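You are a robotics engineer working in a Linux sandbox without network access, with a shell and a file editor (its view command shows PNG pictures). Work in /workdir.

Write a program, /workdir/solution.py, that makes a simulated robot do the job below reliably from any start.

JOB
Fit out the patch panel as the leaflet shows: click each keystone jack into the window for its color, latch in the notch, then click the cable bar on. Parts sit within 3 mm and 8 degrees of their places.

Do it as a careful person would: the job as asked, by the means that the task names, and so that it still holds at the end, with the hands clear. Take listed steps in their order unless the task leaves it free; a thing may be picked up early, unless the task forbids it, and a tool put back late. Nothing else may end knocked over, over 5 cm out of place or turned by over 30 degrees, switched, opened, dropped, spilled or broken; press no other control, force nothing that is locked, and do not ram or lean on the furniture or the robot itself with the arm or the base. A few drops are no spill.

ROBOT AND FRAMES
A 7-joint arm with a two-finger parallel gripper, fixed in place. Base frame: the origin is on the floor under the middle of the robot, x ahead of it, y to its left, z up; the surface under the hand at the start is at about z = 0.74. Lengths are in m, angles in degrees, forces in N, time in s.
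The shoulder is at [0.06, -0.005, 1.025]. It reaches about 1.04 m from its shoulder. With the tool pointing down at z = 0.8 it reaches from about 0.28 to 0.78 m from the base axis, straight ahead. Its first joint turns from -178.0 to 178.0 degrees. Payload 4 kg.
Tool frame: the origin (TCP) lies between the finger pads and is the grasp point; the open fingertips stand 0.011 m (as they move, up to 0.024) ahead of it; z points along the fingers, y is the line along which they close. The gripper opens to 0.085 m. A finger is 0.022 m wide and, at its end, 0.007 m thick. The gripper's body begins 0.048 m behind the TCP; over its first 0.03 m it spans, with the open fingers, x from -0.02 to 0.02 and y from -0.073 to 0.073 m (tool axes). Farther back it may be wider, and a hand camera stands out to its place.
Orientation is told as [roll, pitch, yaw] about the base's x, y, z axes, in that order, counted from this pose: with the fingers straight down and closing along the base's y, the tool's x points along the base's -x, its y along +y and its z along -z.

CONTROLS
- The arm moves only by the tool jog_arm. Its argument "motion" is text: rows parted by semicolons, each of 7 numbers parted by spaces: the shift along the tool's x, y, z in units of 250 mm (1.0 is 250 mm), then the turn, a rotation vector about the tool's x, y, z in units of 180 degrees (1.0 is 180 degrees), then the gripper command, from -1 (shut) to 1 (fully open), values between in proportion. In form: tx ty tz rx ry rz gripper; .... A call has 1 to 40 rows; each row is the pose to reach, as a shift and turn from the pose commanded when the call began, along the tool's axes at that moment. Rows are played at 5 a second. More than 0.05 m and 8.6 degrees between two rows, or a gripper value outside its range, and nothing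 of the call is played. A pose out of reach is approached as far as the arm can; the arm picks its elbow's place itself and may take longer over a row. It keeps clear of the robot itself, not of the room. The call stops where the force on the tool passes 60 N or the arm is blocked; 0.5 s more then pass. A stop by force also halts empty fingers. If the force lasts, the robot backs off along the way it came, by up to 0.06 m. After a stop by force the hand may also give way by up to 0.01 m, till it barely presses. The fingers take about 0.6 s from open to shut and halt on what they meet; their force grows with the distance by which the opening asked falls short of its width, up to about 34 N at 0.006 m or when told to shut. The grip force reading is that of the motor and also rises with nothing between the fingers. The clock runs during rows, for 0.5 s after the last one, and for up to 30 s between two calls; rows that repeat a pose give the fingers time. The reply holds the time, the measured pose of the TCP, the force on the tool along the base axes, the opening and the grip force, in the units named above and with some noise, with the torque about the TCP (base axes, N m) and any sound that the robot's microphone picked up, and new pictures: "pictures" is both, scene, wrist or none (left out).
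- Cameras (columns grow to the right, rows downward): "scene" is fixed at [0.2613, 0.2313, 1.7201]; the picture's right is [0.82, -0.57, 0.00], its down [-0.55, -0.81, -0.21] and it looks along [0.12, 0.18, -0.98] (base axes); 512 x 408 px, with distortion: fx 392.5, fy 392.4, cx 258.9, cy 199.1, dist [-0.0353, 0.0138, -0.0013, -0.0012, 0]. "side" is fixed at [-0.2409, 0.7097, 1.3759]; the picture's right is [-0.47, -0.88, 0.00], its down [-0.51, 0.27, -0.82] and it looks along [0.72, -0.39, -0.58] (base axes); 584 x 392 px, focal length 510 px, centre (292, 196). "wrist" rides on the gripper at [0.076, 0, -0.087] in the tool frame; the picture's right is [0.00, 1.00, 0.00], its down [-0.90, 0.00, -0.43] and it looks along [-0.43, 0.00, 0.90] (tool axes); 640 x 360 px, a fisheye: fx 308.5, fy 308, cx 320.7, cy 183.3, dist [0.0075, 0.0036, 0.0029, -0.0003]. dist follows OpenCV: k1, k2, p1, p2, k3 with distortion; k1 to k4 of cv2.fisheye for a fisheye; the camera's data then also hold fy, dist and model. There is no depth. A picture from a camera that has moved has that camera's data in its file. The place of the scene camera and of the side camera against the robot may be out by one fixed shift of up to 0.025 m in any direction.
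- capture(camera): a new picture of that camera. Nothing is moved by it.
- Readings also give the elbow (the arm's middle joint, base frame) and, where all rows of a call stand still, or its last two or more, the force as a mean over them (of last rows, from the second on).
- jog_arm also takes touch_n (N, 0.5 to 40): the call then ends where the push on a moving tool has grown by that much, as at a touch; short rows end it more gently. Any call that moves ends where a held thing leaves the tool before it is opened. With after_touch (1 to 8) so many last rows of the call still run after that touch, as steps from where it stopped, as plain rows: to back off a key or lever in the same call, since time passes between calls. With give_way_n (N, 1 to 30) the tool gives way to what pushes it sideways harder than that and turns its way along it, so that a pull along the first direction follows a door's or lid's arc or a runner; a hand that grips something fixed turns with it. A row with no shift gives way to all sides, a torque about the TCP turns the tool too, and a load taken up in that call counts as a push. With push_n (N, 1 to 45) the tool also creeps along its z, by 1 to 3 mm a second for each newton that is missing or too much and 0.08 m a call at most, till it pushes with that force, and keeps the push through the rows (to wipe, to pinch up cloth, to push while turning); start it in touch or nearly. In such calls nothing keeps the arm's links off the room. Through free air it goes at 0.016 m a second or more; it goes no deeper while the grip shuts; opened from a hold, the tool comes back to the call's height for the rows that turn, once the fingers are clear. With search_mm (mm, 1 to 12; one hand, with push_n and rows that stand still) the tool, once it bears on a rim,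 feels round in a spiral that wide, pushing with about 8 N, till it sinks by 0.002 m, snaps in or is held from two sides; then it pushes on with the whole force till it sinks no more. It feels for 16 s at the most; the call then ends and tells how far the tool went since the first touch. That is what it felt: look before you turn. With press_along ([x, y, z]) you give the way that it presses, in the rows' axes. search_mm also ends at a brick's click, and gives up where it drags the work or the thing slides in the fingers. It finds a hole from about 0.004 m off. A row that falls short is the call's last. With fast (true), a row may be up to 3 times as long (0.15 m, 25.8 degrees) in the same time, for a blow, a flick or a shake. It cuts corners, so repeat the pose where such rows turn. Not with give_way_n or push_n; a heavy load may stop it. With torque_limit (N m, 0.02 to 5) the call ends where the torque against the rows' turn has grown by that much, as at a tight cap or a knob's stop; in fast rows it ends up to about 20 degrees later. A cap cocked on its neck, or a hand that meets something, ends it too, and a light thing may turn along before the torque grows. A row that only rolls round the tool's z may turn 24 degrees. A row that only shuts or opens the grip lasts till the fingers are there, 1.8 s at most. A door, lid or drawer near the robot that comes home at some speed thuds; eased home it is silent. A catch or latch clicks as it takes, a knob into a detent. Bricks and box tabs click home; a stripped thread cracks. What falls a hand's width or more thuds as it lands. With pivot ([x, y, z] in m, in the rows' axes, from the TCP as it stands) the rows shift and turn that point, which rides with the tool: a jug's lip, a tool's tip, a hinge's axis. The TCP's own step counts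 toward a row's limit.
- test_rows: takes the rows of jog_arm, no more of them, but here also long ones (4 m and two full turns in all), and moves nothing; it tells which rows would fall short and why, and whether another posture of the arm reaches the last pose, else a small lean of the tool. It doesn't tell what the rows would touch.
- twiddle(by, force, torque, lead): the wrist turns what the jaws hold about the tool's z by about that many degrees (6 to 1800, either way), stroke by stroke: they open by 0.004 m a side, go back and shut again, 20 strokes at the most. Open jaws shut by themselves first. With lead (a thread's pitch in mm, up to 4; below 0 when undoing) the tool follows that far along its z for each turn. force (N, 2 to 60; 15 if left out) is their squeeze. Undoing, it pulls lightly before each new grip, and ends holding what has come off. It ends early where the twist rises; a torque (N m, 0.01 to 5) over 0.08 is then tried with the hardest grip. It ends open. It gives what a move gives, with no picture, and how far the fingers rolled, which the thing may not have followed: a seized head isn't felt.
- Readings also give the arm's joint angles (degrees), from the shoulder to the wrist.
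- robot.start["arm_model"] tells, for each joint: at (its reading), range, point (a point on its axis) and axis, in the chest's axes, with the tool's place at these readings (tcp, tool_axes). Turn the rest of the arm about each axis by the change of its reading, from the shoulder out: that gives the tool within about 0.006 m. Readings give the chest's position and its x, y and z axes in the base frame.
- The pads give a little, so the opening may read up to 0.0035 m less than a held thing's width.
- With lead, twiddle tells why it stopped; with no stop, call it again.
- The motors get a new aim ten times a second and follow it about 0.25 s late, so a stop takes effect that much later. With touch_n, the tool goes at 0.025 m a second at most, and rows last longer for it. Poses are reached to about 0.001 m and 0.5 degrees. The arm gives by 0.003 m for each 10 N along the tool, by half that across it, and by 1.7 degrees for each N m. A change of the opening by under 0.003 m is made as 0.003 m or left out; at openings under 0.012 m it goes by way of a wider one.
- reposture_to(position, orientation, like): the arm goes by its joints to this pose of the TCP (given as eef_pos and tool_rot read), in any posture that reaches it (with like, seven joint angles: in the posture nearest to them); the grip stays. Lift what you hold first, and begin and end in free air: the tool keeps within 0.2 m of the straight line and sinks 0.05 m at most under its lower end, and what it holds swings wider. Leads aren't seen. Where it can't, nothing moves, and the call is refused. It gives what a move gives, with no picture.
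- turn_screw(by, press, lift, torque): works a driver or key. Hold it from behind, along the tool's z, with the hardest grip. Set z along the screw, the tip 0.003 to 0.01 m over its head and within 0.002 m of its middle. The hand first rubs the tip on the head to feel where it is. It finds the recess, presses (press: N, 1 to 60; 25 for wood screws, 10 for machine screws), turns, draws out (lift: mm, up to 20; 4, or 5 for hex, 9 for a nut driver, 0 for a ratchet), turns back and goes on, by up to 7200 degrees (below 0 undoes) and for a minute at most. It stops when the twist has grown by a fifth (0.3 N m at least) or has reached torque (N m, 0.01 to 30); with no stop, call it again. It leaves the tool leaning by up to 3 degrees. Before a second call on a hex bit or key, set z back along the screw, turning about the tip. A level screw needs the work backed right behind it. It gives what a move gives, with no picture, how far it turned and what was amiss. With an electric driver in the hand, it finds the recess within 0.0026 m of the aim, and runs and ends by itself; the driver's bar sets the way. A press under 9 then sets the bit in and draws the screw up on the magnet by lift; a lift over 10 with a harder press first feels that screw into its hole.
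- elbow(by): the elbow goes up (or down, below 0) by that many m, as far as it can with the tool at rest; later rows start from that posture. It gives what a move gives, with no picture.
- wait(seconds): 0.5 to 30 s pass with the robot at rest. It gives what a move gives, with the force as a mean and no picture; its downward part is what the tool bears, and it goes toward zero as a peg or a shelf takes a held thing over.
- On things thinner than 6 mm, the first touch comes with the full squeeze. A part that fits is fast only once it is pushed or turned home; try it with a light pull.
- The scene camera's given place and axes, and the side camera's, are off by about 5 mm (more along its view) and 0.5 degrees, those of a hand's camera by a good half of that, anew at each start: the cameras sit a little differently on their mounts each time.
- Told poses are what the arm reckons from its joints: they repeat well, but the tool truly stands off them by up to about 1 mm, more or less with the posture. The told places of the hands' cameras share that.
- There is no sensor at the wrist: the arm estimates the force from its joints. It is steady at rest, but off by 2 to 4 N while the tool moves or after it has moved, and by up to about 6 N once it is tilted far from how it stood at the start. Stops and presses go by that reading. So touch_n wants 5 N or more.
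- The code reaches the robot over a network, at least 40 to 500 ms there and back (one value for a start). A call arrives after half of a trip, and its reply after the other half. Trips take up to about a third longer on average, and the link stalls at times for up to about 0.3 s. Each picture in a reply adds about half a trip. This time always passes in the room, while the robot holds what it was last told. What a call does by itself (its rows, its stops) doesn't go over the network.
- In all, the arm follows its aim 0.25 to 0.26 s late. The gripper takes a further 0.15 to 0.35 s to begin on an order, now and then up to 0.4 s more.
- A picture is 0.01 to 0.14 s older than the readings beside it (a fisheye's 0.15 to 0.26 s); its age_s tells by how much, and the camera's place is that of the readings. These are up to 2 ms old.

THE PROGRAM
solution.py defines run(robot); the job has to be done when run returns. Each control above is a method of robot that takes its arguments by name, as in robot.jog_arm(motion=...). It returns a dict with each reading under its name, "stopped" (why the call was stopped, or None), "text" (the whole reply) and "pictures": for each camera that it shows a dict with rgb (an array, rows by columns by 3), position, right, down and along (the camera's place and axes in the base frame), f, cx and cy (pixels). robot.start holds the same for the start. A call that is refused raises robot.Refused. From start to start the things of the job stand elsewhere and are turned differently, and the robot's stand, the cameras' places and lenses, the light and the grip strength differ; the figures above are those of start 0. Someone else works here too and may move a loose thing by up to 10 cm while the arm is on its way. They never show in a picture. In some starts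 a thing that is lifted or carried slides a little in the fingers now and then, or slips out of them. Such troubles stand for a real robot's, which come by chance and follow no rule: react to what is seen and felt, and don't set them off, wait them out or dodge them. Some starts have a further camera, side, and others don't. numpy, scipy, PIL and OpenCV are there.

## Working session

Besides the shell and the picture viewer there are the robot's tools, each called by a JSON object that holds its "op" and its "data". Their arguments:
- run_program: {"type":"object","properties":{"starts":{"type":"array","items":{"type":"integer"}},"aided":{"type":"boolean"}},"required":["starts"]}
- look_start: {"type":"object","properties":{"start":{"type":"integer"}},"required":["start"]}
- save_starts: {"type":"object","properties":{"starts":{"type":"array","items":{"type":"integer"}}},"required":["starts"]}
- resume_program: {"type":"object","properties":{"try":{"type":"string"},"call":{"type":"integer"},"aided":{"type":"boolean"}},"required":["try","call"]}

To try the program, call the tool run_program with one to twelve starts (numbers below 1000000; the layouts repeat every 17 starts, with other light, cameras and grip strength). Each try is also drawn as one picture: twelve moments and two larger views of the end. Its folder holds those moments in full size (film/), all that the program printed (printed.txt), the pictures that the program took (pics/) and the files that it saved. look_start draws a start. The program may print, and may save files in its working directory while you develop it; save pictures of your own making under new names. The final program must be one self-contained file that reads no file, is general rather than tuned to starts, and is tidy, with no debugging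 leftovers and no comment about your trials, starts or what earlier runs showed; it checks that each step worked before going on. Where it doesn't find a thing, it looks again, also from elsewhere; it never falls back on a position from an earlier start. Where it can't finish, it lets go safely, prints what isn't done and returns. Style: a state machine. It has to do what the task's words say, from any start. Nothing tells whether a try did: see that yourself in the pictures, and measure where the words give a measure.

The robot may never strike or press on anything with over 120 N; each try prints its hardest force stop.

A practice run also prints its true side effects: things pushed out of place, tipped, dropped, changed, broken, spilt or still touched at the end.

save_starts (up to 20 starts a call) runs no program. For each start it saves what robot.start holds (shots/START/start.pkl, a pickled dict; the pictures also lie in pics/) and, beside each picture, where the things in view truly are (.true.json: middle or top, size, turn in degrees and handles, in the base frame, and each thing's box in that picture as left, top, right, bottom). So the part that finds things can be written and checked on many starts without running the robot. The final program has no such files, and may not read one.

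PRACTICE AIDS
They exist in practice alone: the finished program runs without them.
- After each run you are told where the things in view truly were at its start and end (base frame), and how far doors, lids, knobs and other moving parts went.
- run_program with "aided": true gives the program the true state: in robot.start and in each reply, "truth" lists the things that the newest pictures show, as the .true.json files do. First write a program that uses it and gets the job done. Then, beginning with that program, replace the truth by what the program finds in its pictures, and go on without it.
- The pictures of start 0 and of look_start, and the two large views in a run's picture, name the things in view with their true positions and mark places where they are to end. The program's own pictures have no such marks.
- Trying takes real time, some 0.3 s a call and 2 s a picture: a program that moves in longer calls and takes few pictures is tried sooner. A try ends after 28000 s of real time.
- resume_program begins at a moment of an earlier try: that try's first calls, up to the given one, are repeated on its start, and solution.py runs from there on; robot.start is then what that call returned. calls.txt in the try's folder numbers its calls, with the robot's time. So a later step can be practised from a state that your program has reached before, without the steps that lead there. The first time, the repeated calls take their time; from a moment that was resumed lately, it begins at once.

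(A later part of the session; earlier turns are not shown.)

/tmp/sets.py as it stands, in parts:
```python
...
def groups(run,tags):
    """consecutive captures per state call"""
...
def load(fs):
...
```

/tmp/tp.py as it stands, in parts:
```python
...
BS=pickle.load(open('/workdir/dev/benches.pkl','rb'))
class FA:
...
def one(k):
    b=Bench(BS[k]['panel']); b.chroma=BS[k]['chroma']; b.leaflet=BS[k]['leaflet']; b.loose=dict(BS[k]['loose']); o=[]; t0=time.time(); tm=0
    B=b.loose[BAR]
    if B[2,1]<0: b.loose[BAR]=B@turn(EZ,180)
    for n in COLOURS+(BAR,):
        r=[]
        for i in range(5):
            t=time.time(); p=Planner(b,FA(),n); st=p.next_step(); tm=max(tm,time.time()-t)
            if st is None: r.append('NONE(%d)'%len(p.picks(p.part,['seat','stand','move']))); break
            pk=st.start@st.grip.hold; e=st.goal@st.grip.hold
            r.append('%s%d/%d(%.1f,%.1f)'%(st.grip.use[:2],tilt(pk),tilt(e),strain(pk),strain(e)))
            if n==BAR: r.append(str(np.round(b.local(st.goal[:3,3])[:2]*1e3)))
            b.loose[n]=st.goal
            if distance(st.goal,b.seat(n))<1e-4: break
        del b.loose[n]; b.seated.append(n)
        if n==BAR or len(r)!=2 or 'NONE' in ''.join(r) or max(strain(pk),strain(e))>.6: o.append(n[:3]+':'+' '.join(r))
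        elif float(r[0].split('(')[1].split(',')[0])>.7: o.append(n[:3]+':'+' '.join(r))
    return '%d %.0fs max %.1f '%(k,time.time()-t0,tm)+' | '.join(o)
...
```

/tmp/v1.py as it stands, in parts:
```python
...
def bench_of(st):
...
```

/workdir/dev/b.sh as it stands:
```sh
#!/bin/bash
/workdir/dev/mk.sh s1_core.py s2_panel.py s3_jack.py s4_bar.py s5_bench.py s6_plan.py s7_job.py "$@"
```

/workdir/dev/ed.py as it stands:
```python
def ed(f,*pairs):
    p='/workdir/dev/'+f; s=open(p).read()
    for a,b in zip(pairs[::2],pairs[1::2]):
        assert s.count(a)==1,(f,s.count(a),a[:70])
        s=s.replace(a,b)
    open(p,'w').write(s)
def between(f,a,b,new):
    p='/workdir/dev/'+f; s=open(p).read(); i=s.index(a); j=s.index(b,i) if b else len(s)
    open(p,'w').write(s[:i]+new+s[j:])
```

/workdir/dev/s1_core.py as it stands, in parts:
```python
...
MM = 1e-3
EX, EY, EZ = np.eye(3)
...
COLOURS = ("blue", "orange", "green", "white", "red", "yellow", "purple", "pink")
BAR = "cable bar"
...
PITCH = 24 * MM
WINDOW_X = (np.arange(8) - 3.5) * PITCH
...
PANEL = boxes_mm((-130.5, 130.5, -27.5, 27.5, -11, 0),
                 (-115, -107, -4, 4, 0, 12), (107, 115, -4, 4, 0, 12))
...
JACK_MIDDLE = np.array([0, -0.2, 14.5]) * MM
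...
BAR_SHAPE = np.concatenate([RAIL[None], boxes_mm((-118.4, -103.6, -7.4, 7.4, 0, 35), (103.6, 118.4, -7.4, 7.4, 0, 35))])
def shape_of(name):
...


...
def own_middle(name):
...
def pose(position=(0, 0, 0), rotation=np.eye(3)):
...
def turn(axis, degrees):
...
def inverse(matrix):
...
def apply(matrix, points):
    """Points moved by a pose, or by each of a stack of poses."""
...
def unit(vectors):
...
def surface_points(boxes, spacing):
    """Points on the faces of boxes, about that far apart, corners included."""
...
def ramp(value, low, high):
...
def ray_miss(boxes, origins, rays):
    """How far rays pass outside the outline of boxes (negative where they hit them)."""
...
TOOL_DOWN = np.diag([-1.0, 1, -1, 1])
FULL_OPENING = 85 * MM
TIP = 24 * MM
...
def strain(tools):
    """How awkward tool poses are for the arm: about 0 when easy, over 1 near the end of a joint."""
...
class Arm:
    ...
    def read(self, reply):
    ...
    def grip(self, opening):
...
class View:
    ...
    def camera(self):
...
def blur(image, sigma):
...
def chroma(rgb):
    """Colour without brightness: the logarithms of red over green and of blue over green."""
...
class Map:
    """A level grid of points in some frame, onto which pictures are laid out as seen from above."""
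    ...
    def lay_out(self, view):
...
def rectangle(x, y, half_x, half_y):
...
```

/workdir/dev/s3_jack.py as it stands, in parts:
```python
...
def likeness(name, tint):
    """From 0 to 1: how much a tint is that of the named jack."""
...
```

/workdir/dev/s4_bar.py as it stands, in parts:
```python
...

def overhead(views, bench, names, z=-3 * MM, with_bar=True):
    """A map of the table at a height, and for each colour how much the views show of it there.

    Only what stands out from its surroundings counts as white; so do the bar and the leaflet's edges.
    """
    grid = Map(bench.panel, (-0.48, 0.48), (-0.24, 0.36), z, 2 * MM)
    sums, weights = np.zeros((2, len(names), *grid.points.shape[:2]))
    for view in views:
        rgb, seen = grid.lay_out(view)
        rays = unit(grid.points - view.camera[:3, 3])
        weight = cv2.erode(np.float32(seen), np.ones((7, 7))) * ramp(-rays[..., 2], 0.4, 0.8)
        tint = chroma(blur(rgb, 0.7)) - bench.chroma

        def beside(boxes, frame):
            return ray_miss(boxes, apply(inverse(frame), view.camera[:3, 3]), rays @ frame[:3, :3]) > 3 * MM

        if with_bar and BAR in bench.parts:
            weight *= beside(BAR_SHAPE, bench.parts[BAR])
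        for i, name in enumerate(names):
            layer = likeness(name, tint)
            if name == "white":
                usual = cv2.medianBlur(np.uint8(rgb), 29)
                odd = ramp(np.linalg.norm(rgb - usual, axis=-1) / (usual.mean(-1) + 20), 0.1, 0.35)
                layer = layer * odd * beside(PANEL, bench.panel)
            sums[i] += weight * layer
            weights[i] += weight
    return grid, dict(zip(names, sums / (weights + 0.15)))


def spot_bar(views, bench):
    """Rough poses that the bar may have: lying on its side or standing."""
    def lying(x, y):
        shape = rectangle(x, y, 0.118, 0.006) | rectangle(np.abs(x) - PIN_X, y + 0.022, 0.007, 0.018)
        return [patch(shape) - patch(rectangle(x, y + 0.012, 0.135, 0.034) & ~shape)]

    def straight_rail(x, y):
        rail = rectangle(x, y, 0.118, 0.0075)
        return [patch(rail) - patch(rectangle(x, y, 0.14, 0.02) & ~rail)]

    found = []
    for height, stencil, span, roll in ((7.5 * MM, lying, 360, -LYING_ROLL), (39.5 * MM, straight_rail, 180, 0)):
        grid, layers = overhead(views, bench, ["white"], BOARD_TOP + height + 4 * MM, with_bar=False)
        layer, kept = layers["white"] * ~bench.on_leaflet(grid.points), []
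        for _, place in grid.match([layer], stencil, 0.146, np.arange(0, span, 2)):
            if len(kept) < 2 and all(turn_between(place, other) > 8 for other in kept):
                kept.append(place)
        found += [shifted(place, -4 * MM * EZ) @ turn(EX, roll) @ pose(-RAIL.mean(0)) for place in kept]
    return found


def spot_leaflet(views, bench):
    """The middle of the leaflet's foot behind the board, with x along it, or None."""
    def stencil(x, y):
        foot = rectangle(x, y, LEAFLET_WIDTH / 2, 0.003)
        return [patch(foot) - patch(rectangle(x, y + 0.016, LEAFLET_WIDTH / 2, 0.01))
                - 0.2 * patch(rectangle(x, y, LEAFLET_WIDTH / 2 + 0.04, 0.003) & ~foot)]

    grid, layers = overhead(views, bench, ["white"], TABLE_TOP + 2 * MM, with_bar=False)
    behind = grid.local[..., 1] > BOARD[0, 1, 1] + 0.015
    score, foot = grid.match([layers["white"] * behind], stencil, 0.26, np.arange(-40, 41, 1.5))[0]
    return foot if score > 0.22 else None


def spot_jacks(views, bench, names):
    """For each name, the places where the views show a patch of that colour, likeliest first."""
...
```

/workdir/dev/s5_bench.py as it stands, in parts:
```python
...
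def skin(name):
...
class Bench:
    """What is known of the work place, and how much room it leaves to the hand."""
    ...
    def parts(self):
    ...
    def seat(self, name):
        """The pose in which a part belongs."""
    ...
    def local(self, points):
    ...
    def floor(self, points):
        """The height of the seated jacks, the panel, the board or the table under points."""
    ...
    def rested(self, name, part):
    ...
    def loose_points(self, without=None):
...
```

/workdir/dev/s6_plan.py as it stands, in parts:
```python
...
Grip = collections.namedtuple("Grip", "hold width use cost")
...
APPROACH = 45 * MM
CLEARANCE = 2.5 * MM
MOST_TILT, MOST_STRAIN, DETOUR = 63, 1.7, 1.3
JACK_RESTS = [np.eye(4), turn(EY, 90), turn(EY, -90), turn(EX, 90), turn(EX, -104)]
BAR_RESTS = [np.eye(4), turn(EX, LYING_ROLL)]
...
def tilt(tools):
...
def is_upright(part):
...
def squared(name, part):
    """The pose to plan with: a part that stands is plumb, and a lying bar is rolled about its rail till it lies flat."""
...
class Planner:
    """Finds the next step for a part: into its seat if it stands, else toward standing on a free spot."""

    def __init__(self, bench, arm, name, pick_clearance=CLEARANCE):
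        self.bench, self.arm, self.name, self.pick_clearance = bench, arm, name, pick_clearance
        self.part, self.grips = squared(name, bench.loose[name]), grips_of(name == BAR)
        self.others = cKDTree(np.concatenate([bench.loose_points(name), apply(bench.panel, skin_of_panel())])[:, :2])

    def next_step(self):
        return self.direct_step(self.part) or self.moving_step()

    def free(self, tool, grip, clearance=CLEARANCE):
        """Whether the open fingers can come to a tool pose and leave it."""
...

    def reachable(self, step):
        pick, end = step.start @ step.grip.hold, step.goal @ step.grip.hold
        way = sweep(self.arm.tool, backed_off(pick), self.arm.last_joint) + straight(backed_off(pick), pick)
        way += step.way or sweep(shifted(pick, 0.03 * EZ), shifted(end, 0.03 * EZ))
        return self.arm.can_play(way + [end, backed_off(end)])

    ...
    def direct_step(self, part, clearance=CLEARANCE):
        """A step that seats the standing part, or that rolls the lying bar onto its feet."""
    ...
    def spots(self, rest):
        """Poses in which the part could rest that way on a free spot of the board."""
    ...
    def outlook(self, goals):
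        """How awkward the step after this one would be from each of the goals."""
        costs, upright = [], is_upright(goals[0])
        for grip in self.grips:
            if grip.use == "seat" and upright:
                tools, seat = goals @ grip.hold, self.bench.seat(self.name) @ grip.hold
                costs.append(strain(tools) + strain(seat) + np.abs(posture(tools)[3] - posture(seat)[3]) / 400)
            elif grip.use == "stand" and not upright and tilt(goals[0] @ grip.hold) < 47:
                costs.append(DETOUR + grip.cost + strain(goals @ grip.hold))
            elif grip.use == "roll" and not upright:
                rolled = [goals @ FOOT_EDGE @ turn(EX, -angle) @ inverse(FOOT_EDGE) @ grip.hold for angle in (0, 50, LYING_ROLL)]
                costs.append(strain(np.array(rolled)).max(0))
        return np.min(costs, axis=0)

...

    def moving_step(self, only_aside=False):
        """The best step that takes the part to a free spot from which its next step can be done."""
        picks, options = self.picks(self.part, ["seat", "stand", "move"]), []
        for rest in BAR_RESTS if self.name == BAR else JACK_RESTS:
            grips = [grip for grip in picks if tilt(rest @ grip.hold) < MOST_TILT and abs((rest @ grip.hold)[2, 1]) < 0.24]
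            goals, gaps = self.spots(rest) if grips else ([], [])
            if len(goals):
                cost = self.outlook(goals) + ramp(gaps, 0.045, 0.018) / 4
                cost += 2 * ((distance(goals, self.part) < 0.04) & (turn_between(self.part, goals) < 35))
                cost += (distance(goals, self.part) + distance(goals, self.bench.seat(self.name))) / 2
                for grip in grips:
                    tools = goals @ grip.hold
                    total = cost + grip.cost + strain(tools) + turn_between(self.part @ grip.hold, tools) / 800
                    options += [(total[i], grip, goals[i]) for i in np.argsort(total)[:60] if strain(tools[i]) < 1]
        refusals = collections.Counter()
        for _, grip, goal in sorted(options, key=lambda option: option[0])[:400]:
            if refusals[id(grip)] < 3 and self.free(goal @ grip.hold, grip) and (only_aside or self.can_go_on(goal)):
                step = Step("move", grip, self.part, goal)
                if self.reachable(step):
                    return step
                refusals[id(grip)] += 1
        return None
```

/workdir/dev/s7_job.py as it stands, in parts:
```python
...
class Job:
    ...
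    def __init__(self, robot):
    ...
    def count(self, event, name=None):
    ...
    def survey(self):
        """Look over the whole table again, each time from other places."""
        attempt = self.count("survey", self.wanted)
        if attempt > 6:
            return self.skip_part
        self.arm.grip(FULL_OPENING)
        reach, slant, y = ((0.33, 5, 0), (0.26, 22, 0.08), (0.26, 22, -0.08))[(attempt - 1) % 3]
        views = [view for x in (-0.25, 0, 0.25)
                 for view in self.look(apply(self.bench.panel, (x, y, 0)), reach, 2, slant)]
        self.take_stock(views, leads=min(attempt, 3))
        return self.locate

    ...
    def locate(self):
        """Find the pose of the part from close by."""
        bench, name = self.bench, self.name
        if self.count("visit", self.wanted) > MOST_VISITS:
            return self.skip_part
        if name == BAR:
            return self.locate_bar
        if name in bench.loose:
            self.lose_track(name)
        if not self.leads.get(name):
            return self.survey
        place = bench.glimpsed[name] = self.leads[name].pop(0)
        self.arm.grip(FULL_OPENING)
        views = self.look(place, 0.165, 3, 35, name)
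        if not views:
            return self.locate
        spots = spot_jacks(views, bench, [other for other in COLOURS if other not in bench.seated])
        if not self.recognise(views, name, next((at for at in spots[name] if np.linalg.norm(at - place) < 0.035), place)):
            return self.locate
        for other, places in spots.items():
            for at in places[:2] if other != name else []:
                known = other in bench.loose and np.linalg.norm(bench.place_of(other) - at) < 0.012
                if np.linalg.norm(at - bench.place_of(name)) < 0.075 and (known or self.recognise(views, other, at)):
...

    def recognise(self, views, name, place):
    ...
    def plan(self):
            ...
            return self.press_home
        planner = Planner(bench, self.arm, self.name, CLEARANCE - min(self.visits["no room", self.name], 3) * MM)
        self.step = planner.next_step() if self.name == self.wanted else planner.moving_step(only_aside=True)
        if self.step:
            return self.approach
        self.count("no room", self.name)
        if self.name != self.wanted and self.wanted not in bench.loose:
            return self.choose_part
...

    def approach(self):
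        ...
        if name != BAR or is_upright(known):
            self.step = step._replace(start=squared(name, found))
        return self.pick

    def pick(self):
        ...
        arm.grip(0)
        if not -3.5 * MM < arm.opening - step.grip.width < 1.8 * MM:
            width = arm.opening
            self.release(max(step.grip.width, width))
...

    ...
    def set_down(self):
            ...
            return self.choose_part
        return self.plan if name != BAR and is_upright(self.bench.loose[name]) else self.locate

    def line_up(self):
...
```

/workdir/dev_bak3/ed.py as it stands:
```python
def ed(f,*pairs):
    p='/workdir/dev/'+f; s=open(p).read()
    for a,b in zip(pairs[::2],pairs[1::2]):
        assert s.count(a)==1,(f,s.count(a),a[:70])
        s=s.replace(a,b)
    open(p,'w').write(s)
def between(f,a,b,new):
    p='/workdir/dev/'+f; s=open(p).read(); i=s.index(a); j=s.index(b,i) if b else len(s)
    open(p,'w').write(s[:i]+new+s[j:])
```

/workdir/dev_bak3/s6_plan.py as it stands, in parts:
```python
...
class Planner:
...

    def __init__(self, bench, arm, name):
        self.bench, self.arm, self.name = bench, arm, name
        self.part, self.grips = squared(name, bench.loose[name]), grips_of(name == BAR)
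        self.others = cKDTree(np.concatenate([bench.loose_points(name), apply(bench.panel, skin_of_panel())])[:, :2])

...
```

View /tmp/o.png

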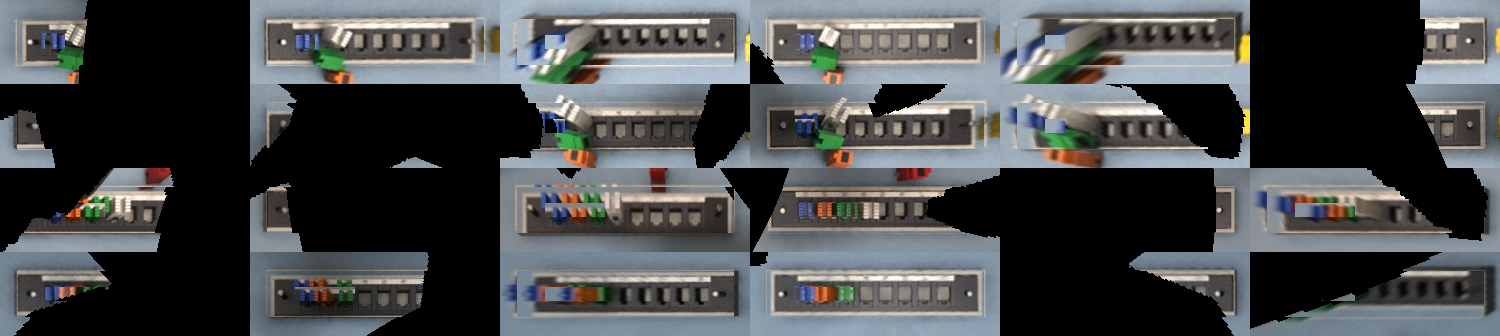

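```bash
cd /workdir; cat > /tmp/e6.py <<'E'
exec(open('/workdir/dev/ed.py').read())
between('s4_bar.py','def overhead(','def spot_bar(','''def light_on_plate(rgb, seen, eye, rays):
    """How much lighter a picture is than the panel's plate, where its rays (panel frame) end on the bare plate."""
    x, y, _ = np.moveaxis(eye - rays * eye[2] / rays[..., 2:], -1, 0)
    window = rectangle(x % PITCH - PITCH / 2, y, 0.0095, 0.0105) & (np.abs(x) < 4 * PITCH)
    bare, light = seen & rectangle(x, y - 0.003, 0.122, 0.017) & ~window, rgb.mean(-1) + 6
    return bare * ramp(light / np.percentile(light[bare], 40), 1.4, 2) if bare.sum() > 100 else 0


def overhead(views, bench, names, z=None):
    """A map of the table, and for each colour how much the views show of it there.

    The map is level at a height z, or else runs through the jacks that may lie on each floor, leaving out the bar.
    Only what stands out from its surroundings counts as white; so do the bar and the leaflet's edges.
    """
    grid = Map(bench.panel, (-0.48, 0.48), (-0.24, 0.36), z or 0, 2 * MM)
    if z is None:
        grid.points[..., 2] = bench.floor(grid.points) + 8 * MM
    sums, weights = np.zeros((2, len(names), *grid.points.shape[:2]))
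    for view in views:
        rgb, seen = grid.lay_out(view)
        rays = unit(grid.points - view.camera[:3, 3])
        weight = cv2.erode(np.float32(seen), np.ones((7, 7))) * ramp(-rays[..., 2], 0.4, 0.8)
        tint = chroma(blur(rgb, 0.7)) - bench.chroma

        def sight(frame):
            return apply(inverse(frame), view.camera[:3, 3]), rays @ frame[:3, :3]

        if z is None and BAR in bench.parts:
            weight *= ray_miss(BAR_SHAPE, *sight(bench.parts[BAR])) > 3 * MM
        for i, name in enumerate(names):
            layer = likeness(name, tint)
            if name == "white":
                usual = cv2.medianBlur(np.uint8(rgb), 29)
                odd = ramp(np.linalg.norm(rgb - usual, axis=-1) / (usual.mean(-1) + 20), 0.1, 0.35)
                layer *= np.where(ray_miss(PANEL, *sight(bench.panel)) > 3 * MM, odd,
                                  1.5 * light_on_plate(rgb, seen, *sight(bench.panel)))
            sums[i] += weight * layer
            weights[i] += weight
    return grid, dict(zip(names, sums / (weights + 0.15)))


''')
ed('s4_bar.py','height + 4 * MM, with_bar=False)','height + 4 * MM)','TABLE_TOP + 2 * MM, with_bar=False)','TABLE_TOP + 2 * MM)')
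E
python /tmp/e6.py; cat > /tmp/w2.py <<'E'
exec(open('/tmp/sets.py').read())
from multiprocessing import Pool
cv2.setNumThreads(1)
old={}; exec(''.join(open(f'/workdir/dev_bak3/{f}.py').read() for f in ('s1_core','s2_panel','s3_jack','s4_bar','s5_bench')),old)
def truth_after(run,name,c):
    for f in sorted(glob.glob(f'/workdir/runs/{run}/c[01]*.pkl')):
        if c<int(f[-8:-4])<c+45:
            d=pickle.load(open(f,'rb'))
            if d['tag']=='approach' and d['state']['name']==name: return apply(d['state']['bench']['loose'][name],JACK_MIDDLE)
def rank(pl,t):
    d=[np.linalg.norm((p-t)[:2])*1e3 for p in pl]
    return (int(np.argmin(d)),round(min(d))) if d and min(d)<25 else (9,99)
def one(run):
    out=[]
    for t,n,c,fs,_ in groups(run,('survey','locate','find_panel')):
        if n==BAR: continue
        if t=='find_panel':
            vs,b,st=load(fs); b=bench_of(pickle.load(open(sorted(f for f in glob.glob(f'/workdir/runs/{run}/c[01]*.pkl') if f>fs[-1])[0],'rb'))['state'])
            st2=pickle.load(open(sorted(f for f in glob.glob(f'/workdir/runs/{run}/c[01]*.pkl') if f>fs[-1])[0],'rb'))['state']
            for v in vs: v.mount=st2['mount']
            T=dict(b.glimpsed)
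        else:
            vs,b,st=load(fs); tr=truth_after(run,n,c)
            if run=='031_start38' and n=='white' and c>510: tr=apply(b.panel,(-.052,-.004,0))
            if tr is None or (t=='locate' and (np.linalg.norm((b.glimpsed.get(n,tr)-tr)[:2])>.035 or n!='white' and c%3)): continue
            T={n:tr}
        names=[k for k in COLOURS if k not in b.seated]
        A=spot_jacks(vs,b,names); B=old['spot_jacks'](vs,b,names)
        for k,tr in T.items(): out.append((run,t,k,c,rank(A[k],tr),rank(B[k],tr),len(A[k]),len(B[k]),np.round(b.local(tr)*1e3)))
        if t=='survey' and 'white' in b.seated:
            b.seated.remove('white'); out.append((run,'seated','white',c,rank(spot_jacks(vs,b,['white'])['white'],b.seat('white')[:3,3]),(9,99),0,0,0))
    return out
if __name__=='__main__':
    runs=[os.path.basename(r) for p in ('022','023','029','031') for r in sorted(glob.glob(f'/workdir/runs/{p}_*'))]
    R=sum(Pool(2).map(one,runs),[]); pickle.dump(R,open('/tmp/w2.pkl','wb'))
    for r in R:
        if r[4][0] or r[5][0] or r[4][1]>9: print(*r)
    for t in ('find_panel','survey','locate'):
        S=[r for r in R if r[1]==t and r[4][0]==0==r[5][0]]; print(t,len(S),np.mean([r[4][1] for r in S]),np.mean([r[5][1] for r in S]),np.mean([r[6] for r in S]),np.mean([r[7] for r in S]))
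    print([r[4] for r in R if r[1]=='seated'])
E
time OMP_NUM_THREADS=1 python /tmp/w2.py
```

```text
022_start23 seated white 307 (2, 6) (9, 99) 0 0 0
022_start27 seated white 215 (14, 4) (9, 99) 0 0 0
023_start28 seated white 216 (7, 9) (9, 99) 0 0 0
031_start35 locate white 511 (0, 7) (9, 99) 7 4 [ 2. -1. 16.]
031_start35 seated white 576 (1, 6) (9, 99) 0 0 0
031_start35 seated white 808 (0, 6) (9, 99) 0 0 0
031_start35 seated white 847 (0, 7) (9, 99) 0 0 0
031_start35 seated white 944 (0, 6) (9, 99) 0 0 0
031_start38 locate white 513 (1, 4) (9, 99) 11 7 [-52.  -4.   0.]
031_start38 survey white 520 (0, 6) (9, 99) 21 27 [-52.  -4.   0.]
031_start38 survey white 540 (2, 4) (9, 99) 18 26 [-52.  -4.   0.]
031_start38 survey white 567 (0, 4) (9, 99) 20 26 [-52.  -4.   0.]
031_start38 survey white 601 (0, 6) (9, 99) 20 27 [-52.  -4.   0.]
031_start38 survey white 635 (3, 4) (9, 99) 17 23 [-52.  -4.   0.]
031_start38 survey white 669 (3, 6) (9, 99) 36 30 [-52.  -4.   0.]
find_panel 160 1.025 0.1875 3.80625 4.54375
survey 17 1.7647058823529411 2.176470588235294 3.764705882352941 4.588235294117647
locate 130 1.6 1.5461538461538462 3.3076923076923075 3.246153846153846
[(2, 6), (14, 4), (7, 9), (1, 6), (0, 6), (0, 7), (0, 6)]
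real	1m16.638s
user	1m57.631s
sys	0m2.182s
```

```bash
cd /workdir; cat > /tmp/e7.py <<'E'
exec(open('/workdir/dev/ed.py').read())
ed('s6_plan.py','''    def __init__(self, bench, arm, name, pick_clearance=CLEARANCE):
        self.bench, self.arm, self.name, self.pick_clearance = bench, arm, name, pick_clearance
''','''    def __init__(self, bench, arm, name):
        self.bench, self.arm, self.name = bench, arm, name
        self.pick_clearance = CLEARANCE
''','''    def next_step(self):
        return self.direct_step(self.part) or self.moving_step()
''','''    def next_step(self, only_aside, attempt):
        """Try with the usual room for the fingers, then with less, then with a rough grip; None if something is in the way."""
        rests = BAR_RESTS if self.name == BAR else JACK_RESTS
        for self.pick_clearance in (CLEARANCE, TIGHT_CLEARANCE):
            picks = self.picks(self.part, ["seat", "stand", "move"])
            step = None if only_aside else self.direct_step(self.part)
            step = step or self.moving_step(picks, rests, only_aside)
            if step:
                return step
        if self.moving_step(picks, rests, only_aside=True):
            return None
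        self.part = self.bench.loose[self.name]
        return self.moving_step(self.rough_picks(attempt), [pose(rotation=self.part[:3, :3])], only_aside=True)
''','''CLEARANCE = 2.5 * MM
''','''CLEARANCE, TIGHT_CLEARANCE = 2.5 * MM, 0.8 * MM
''','''    def reachable(self, step):''','''    def rough_picks(self, attempt):
        """A few grips from straight above on whatever sticks up of the part; they vary from one attempt to the next."""
        middle, axes = apply(self.part, own_middle(self.name)), self.part[:3, :3]
        points = apply(self.part, surface_points(shape_of(self.name), 2 * MM))
        points = points[np.linalg.norm(points - middle, axis=1) < 0.02]
        flattest = axes[:, 0 if self.name == BAR else np.abs(axes[2]).argmin()]
        heading, random, grips = np.degrees(np.arctan2(flattest[1], flattest[0])), np.random.default_rng(attempt), []
        for yaw, depth, offset in itertools.product(range(0, 360, 180 if self.name == BAR else 15), (11, 8, 5), (0, -6, 6)):
            tool = pose((*middle[:2], points[:, 2].max() - depth * MM + TIP)) @ turn(EZ, heading + yaw) @ TOOL_DOWN
            between = apply(inverse(tool), points[points[:, 2] > tool[2, 3] - TIP])
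            tool = tool @ pose((between.min(0) + between.max(0)) * (0.5, 0.5, 0) + EX * offset * MM)
            askew = 1 - np.abs(tool[:3, 1] @ axes).max()
            cost = strain(tool) + 4 * askew + 4 / depth + abs(offset) / 30 + 0.3 * random.random()
            if strain(tool) < MOST_STRAIN:
                grips.append(Grip(inverse(self.part) @ tool, np.ptp(between[:, 1]), "rough", cost))
        grips.sort(key=lambda grip: grip.cost)
        return list(itertools.islice((grip for grip in grips if self.free(self.part @ grip.hold, grip, TIGHT_CLEARANCE)), 4))

    def reachable(self, step):''','''        costs, upright = [], is_upright(goals[0])
''','''        costs, upright = [np.full(len(goals), 10.0)], is_upright(goals[0])
''','''    def moving_step(self, only_aside=False):
        """The best step that takes the part to a free spot from which its next step can be done."""
        picks, options = self.picks(self.part, ["seat", "stand", "move"]), []
        for rest in BAR_RESTS if self.name == BAR else JACK_RESTS:
''','''    def moving_step(self, picks, rests, only_aside):
        """The best step that takes the part to a free spot; unless it only goes aside, one from which it can go on."""
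        options = []
        for rest in rests:
''')
ed('s7_job.py','''        planner = Planner(bench, self.arm, self.name, CLEARANCE - min(self.visits["no room", self.name], 3) * MM)
        self.step = planner.next_step() if self.name == self.wanted else planner.moving_step(only_aside=True)
''','''        self.step = Planner(bench, self.arm, self.name).next_step(self.name != self.wanted, self.visits["visit", self.wanted])
''','''        self.count("no room", self.name)
''','','''            self.step = step._replace(start=squared(name, found))
''','''            self.step = step._replace(start=found @ inverse(known) @ step.start)
''','''        if not -3.5 * MM < arm.opening - step.grip.width < 1.8 * MM:
''','''        least, most = (6 * MM, FULL_OPENING) if step.grip.use == "rough" else step.grip.width + np.array([-3.5, 1.8]) * MM
        if not least < arm.opening < most:
''','''        return self.plan if name != BAR and is_upright(self.bench.loose[name]) else self.locate
''','''        stood_up = name != BAR and self.step.grip.use != "rough" and is_upright(self.bench.loose[name])
        return self.plan if stood_up else self.locate
''','''        if not self.recognise(views, name, next((at for at in spots[name] if np.linalg.norm(at - place) < 0.035), place)):
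''','''        near = [at for at in spots[name] if np.hypot(*(at - place)[:2]) < 0.04]
        if not any(self.recognise(views, name, at) for at in near[:2] + [place]):
''','leads=min(attempt, 3)','leads=attempt')
E
python /tmp/e7.py; sed -i 's/p.next_step()/p.next_step(False,0)/' /tmp/tp.py; cat > /tmp/mc.py <<'E'
exec(open('/tmp/tp.py').read().split('def one')[0])
def sample_pose(b,name,rng):
    faces=[np.eye(4),turn(EX,180),turn(EY,90),turn(EY,-90),turn(EX,90),turn(EX,-104)]
    while True:
        k=rng.integers(6); lean=rng.random()<.3
        R=turn(EZ,rng.uniform(0,360))@(turn(unit(np.r_[rng.normal(size=2),0]),rng.uniform(10,45)) if lean else np.eye(4))@faces[k]
        at=np.array([WINDOW_X[COLOURS.index(name)]+rng.uniform(-.06,.03),rng.uniform(-.055,.055),0])
        T=b.panel@pose(at)@R@pose(-JACK_MIDDLE); T=b.rested(name,T); P=apply(T,skin(name)); h=P[:,2]-b.floor(P)
        sup=P[h<1.2*MM][:,:2]; c=apply(T,JACK_MIDDLE)[:2]
        if len(sup)<2: continue
        hull=cv2.convexHull(np.float32(sup*1e3))
        if cv2.pointPolygonTest(hull,tuple(map(float,c*1e3)),True)<(-1.5 if lean else 0): continue
        return T,k,lean
def one(i):
    rng=np.random.default_rng(i); k=i%17
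    b=Bench(BS[k]['panel']); b.chroma=BS[k]['chroma']; b.leaflet=BS[k]['leaflet']; b.loose=dict(BS[k]['loose'])
    j=rng.integers(8); n=COLOURS[j]
    for m in COLOURS[:j]: del b.loose[m]; b.seated.append(m)
    del b.loose[n]
    while True:
        T,f,lean=sample_pose(b,n,rng)
        if cKDTree(b.loose_points()).query(apply(T,skin(n)))[0].min()>2*MM: break
    b.loose[n]=T; r=[]; t=time.time()
    for s in range(5):
        p=Planner(b,FA(),n); st=p.next_step(False,0)
        if st is None: r.append('NONE(%d)'%len(p.picks(p.part,['seat','stand','move']))); break
        r.append(st.grip.use[:2]+('t' if p.pick_clearance<2*MM and st.grip.use!='rough' else '')); b.loose[n]=st.goal
        if st.action=='seat' or st.grip.use=='rough' and lean: break
    return i,k,n,f,lean,np.round(b.local(apply(T,JACK_MIDDLE))*1e3),' '.join(r),round(time.time()-t)
if __name__=='__main__':
    R=Pool(2).map(one,range(int(sys.argv[1])),4)
    print(collections.Counter(r[6] for r in R).most_common(),max(r[7] for r in R))
    for r in R:
        if 'NONE' in r[6] or r[6].count(' ')>3: print(*r)
E
time OMP_NUM_THREADS=1 python /tmp/mc.py 200
```

```text
[('mo st se', 92), ('st se', 27), ('se', 24), ('mo se', 15), ('ro mo st se', 14), ('ro st se', 8), ('mot st se', 7), ('ro se', 4), ('ro mo mo se', 2), ('ro ro ro ro ro', 2), ('mo mo se', 2), ('mot se', 1), ('ro', 1), ('mo mo st se', 1)] 4
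54 3 green 1 False [-44. -46.   3.] ro ro ro ro ro 1
105 3 green 1 False [-41. -24.  14.] ro ro ro ro ro 1
real	2m41.045s
user	4m53.522s
sys	0m23.682s
```

```bash
cd /workdir; cat > /tmp/mc2.py <<'E'
exec(open('/tmp/mc.py').read().split('def one')[0])
for k in range(17):
    rng=np.random.default_rng(k); out=''
    b=Bench(BS[k]['panel']); b.chroma=BS[k]['chroma']; b.leaflet=BS[k]['leaflet']; b.loose=dict(BS[k]['loose']); n='green'
    if k not in (3,0,6,11): continue
    for m in COLOURS[:2]: del b.loose[m]; b.seated.append(m)
    for rep in range(6):
        T=b.rested(n,b.panel@pose((rng.uniform(-.25,.25),rng.choice([-.08,.07]),0))@turn(EZ,rng.uniform(0,360))@turn(EX,180)); b.loose[n]=T; r=[]
        for s in range(4):
            p=Planner(b,FA(),n); st=p.next_step(False,0)
            if st is None: r.append('NONE'); break
            r.append('%s%d/%d(%d)'%(st.grip.use[:2],tilt(st.start@st.grip.hold),tilt(st.goal@st.grip.hold),len(p.picks(p.part,['seat','stand','move'])))); b.loose[n]=st.goal
            if st.grip.use!='rough': break
        out+=' | '+' '.join(r)
    print(k,np.round(b.panel[:2,3],2),out)
E
OMP_NUM_THREADS=1 python /tmp/mc2.py
```

```text
Traceback (most recent call last):
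  File "/tmp/mc2.py", line 1, in <module>
    exec(open('/tmp/mc.py').read().split('def one')[0])
    ~~~~^^^^^^^^^^^^^^^^^^^^^^^^^^^^^^^^^^^^^^^^^^^^^^^
  File "<string>", line 1
    exec(open('/tmp/tp.py').read().split('
                                         ^
SyntaxError: unterminated string literal (detected at line 1)
```

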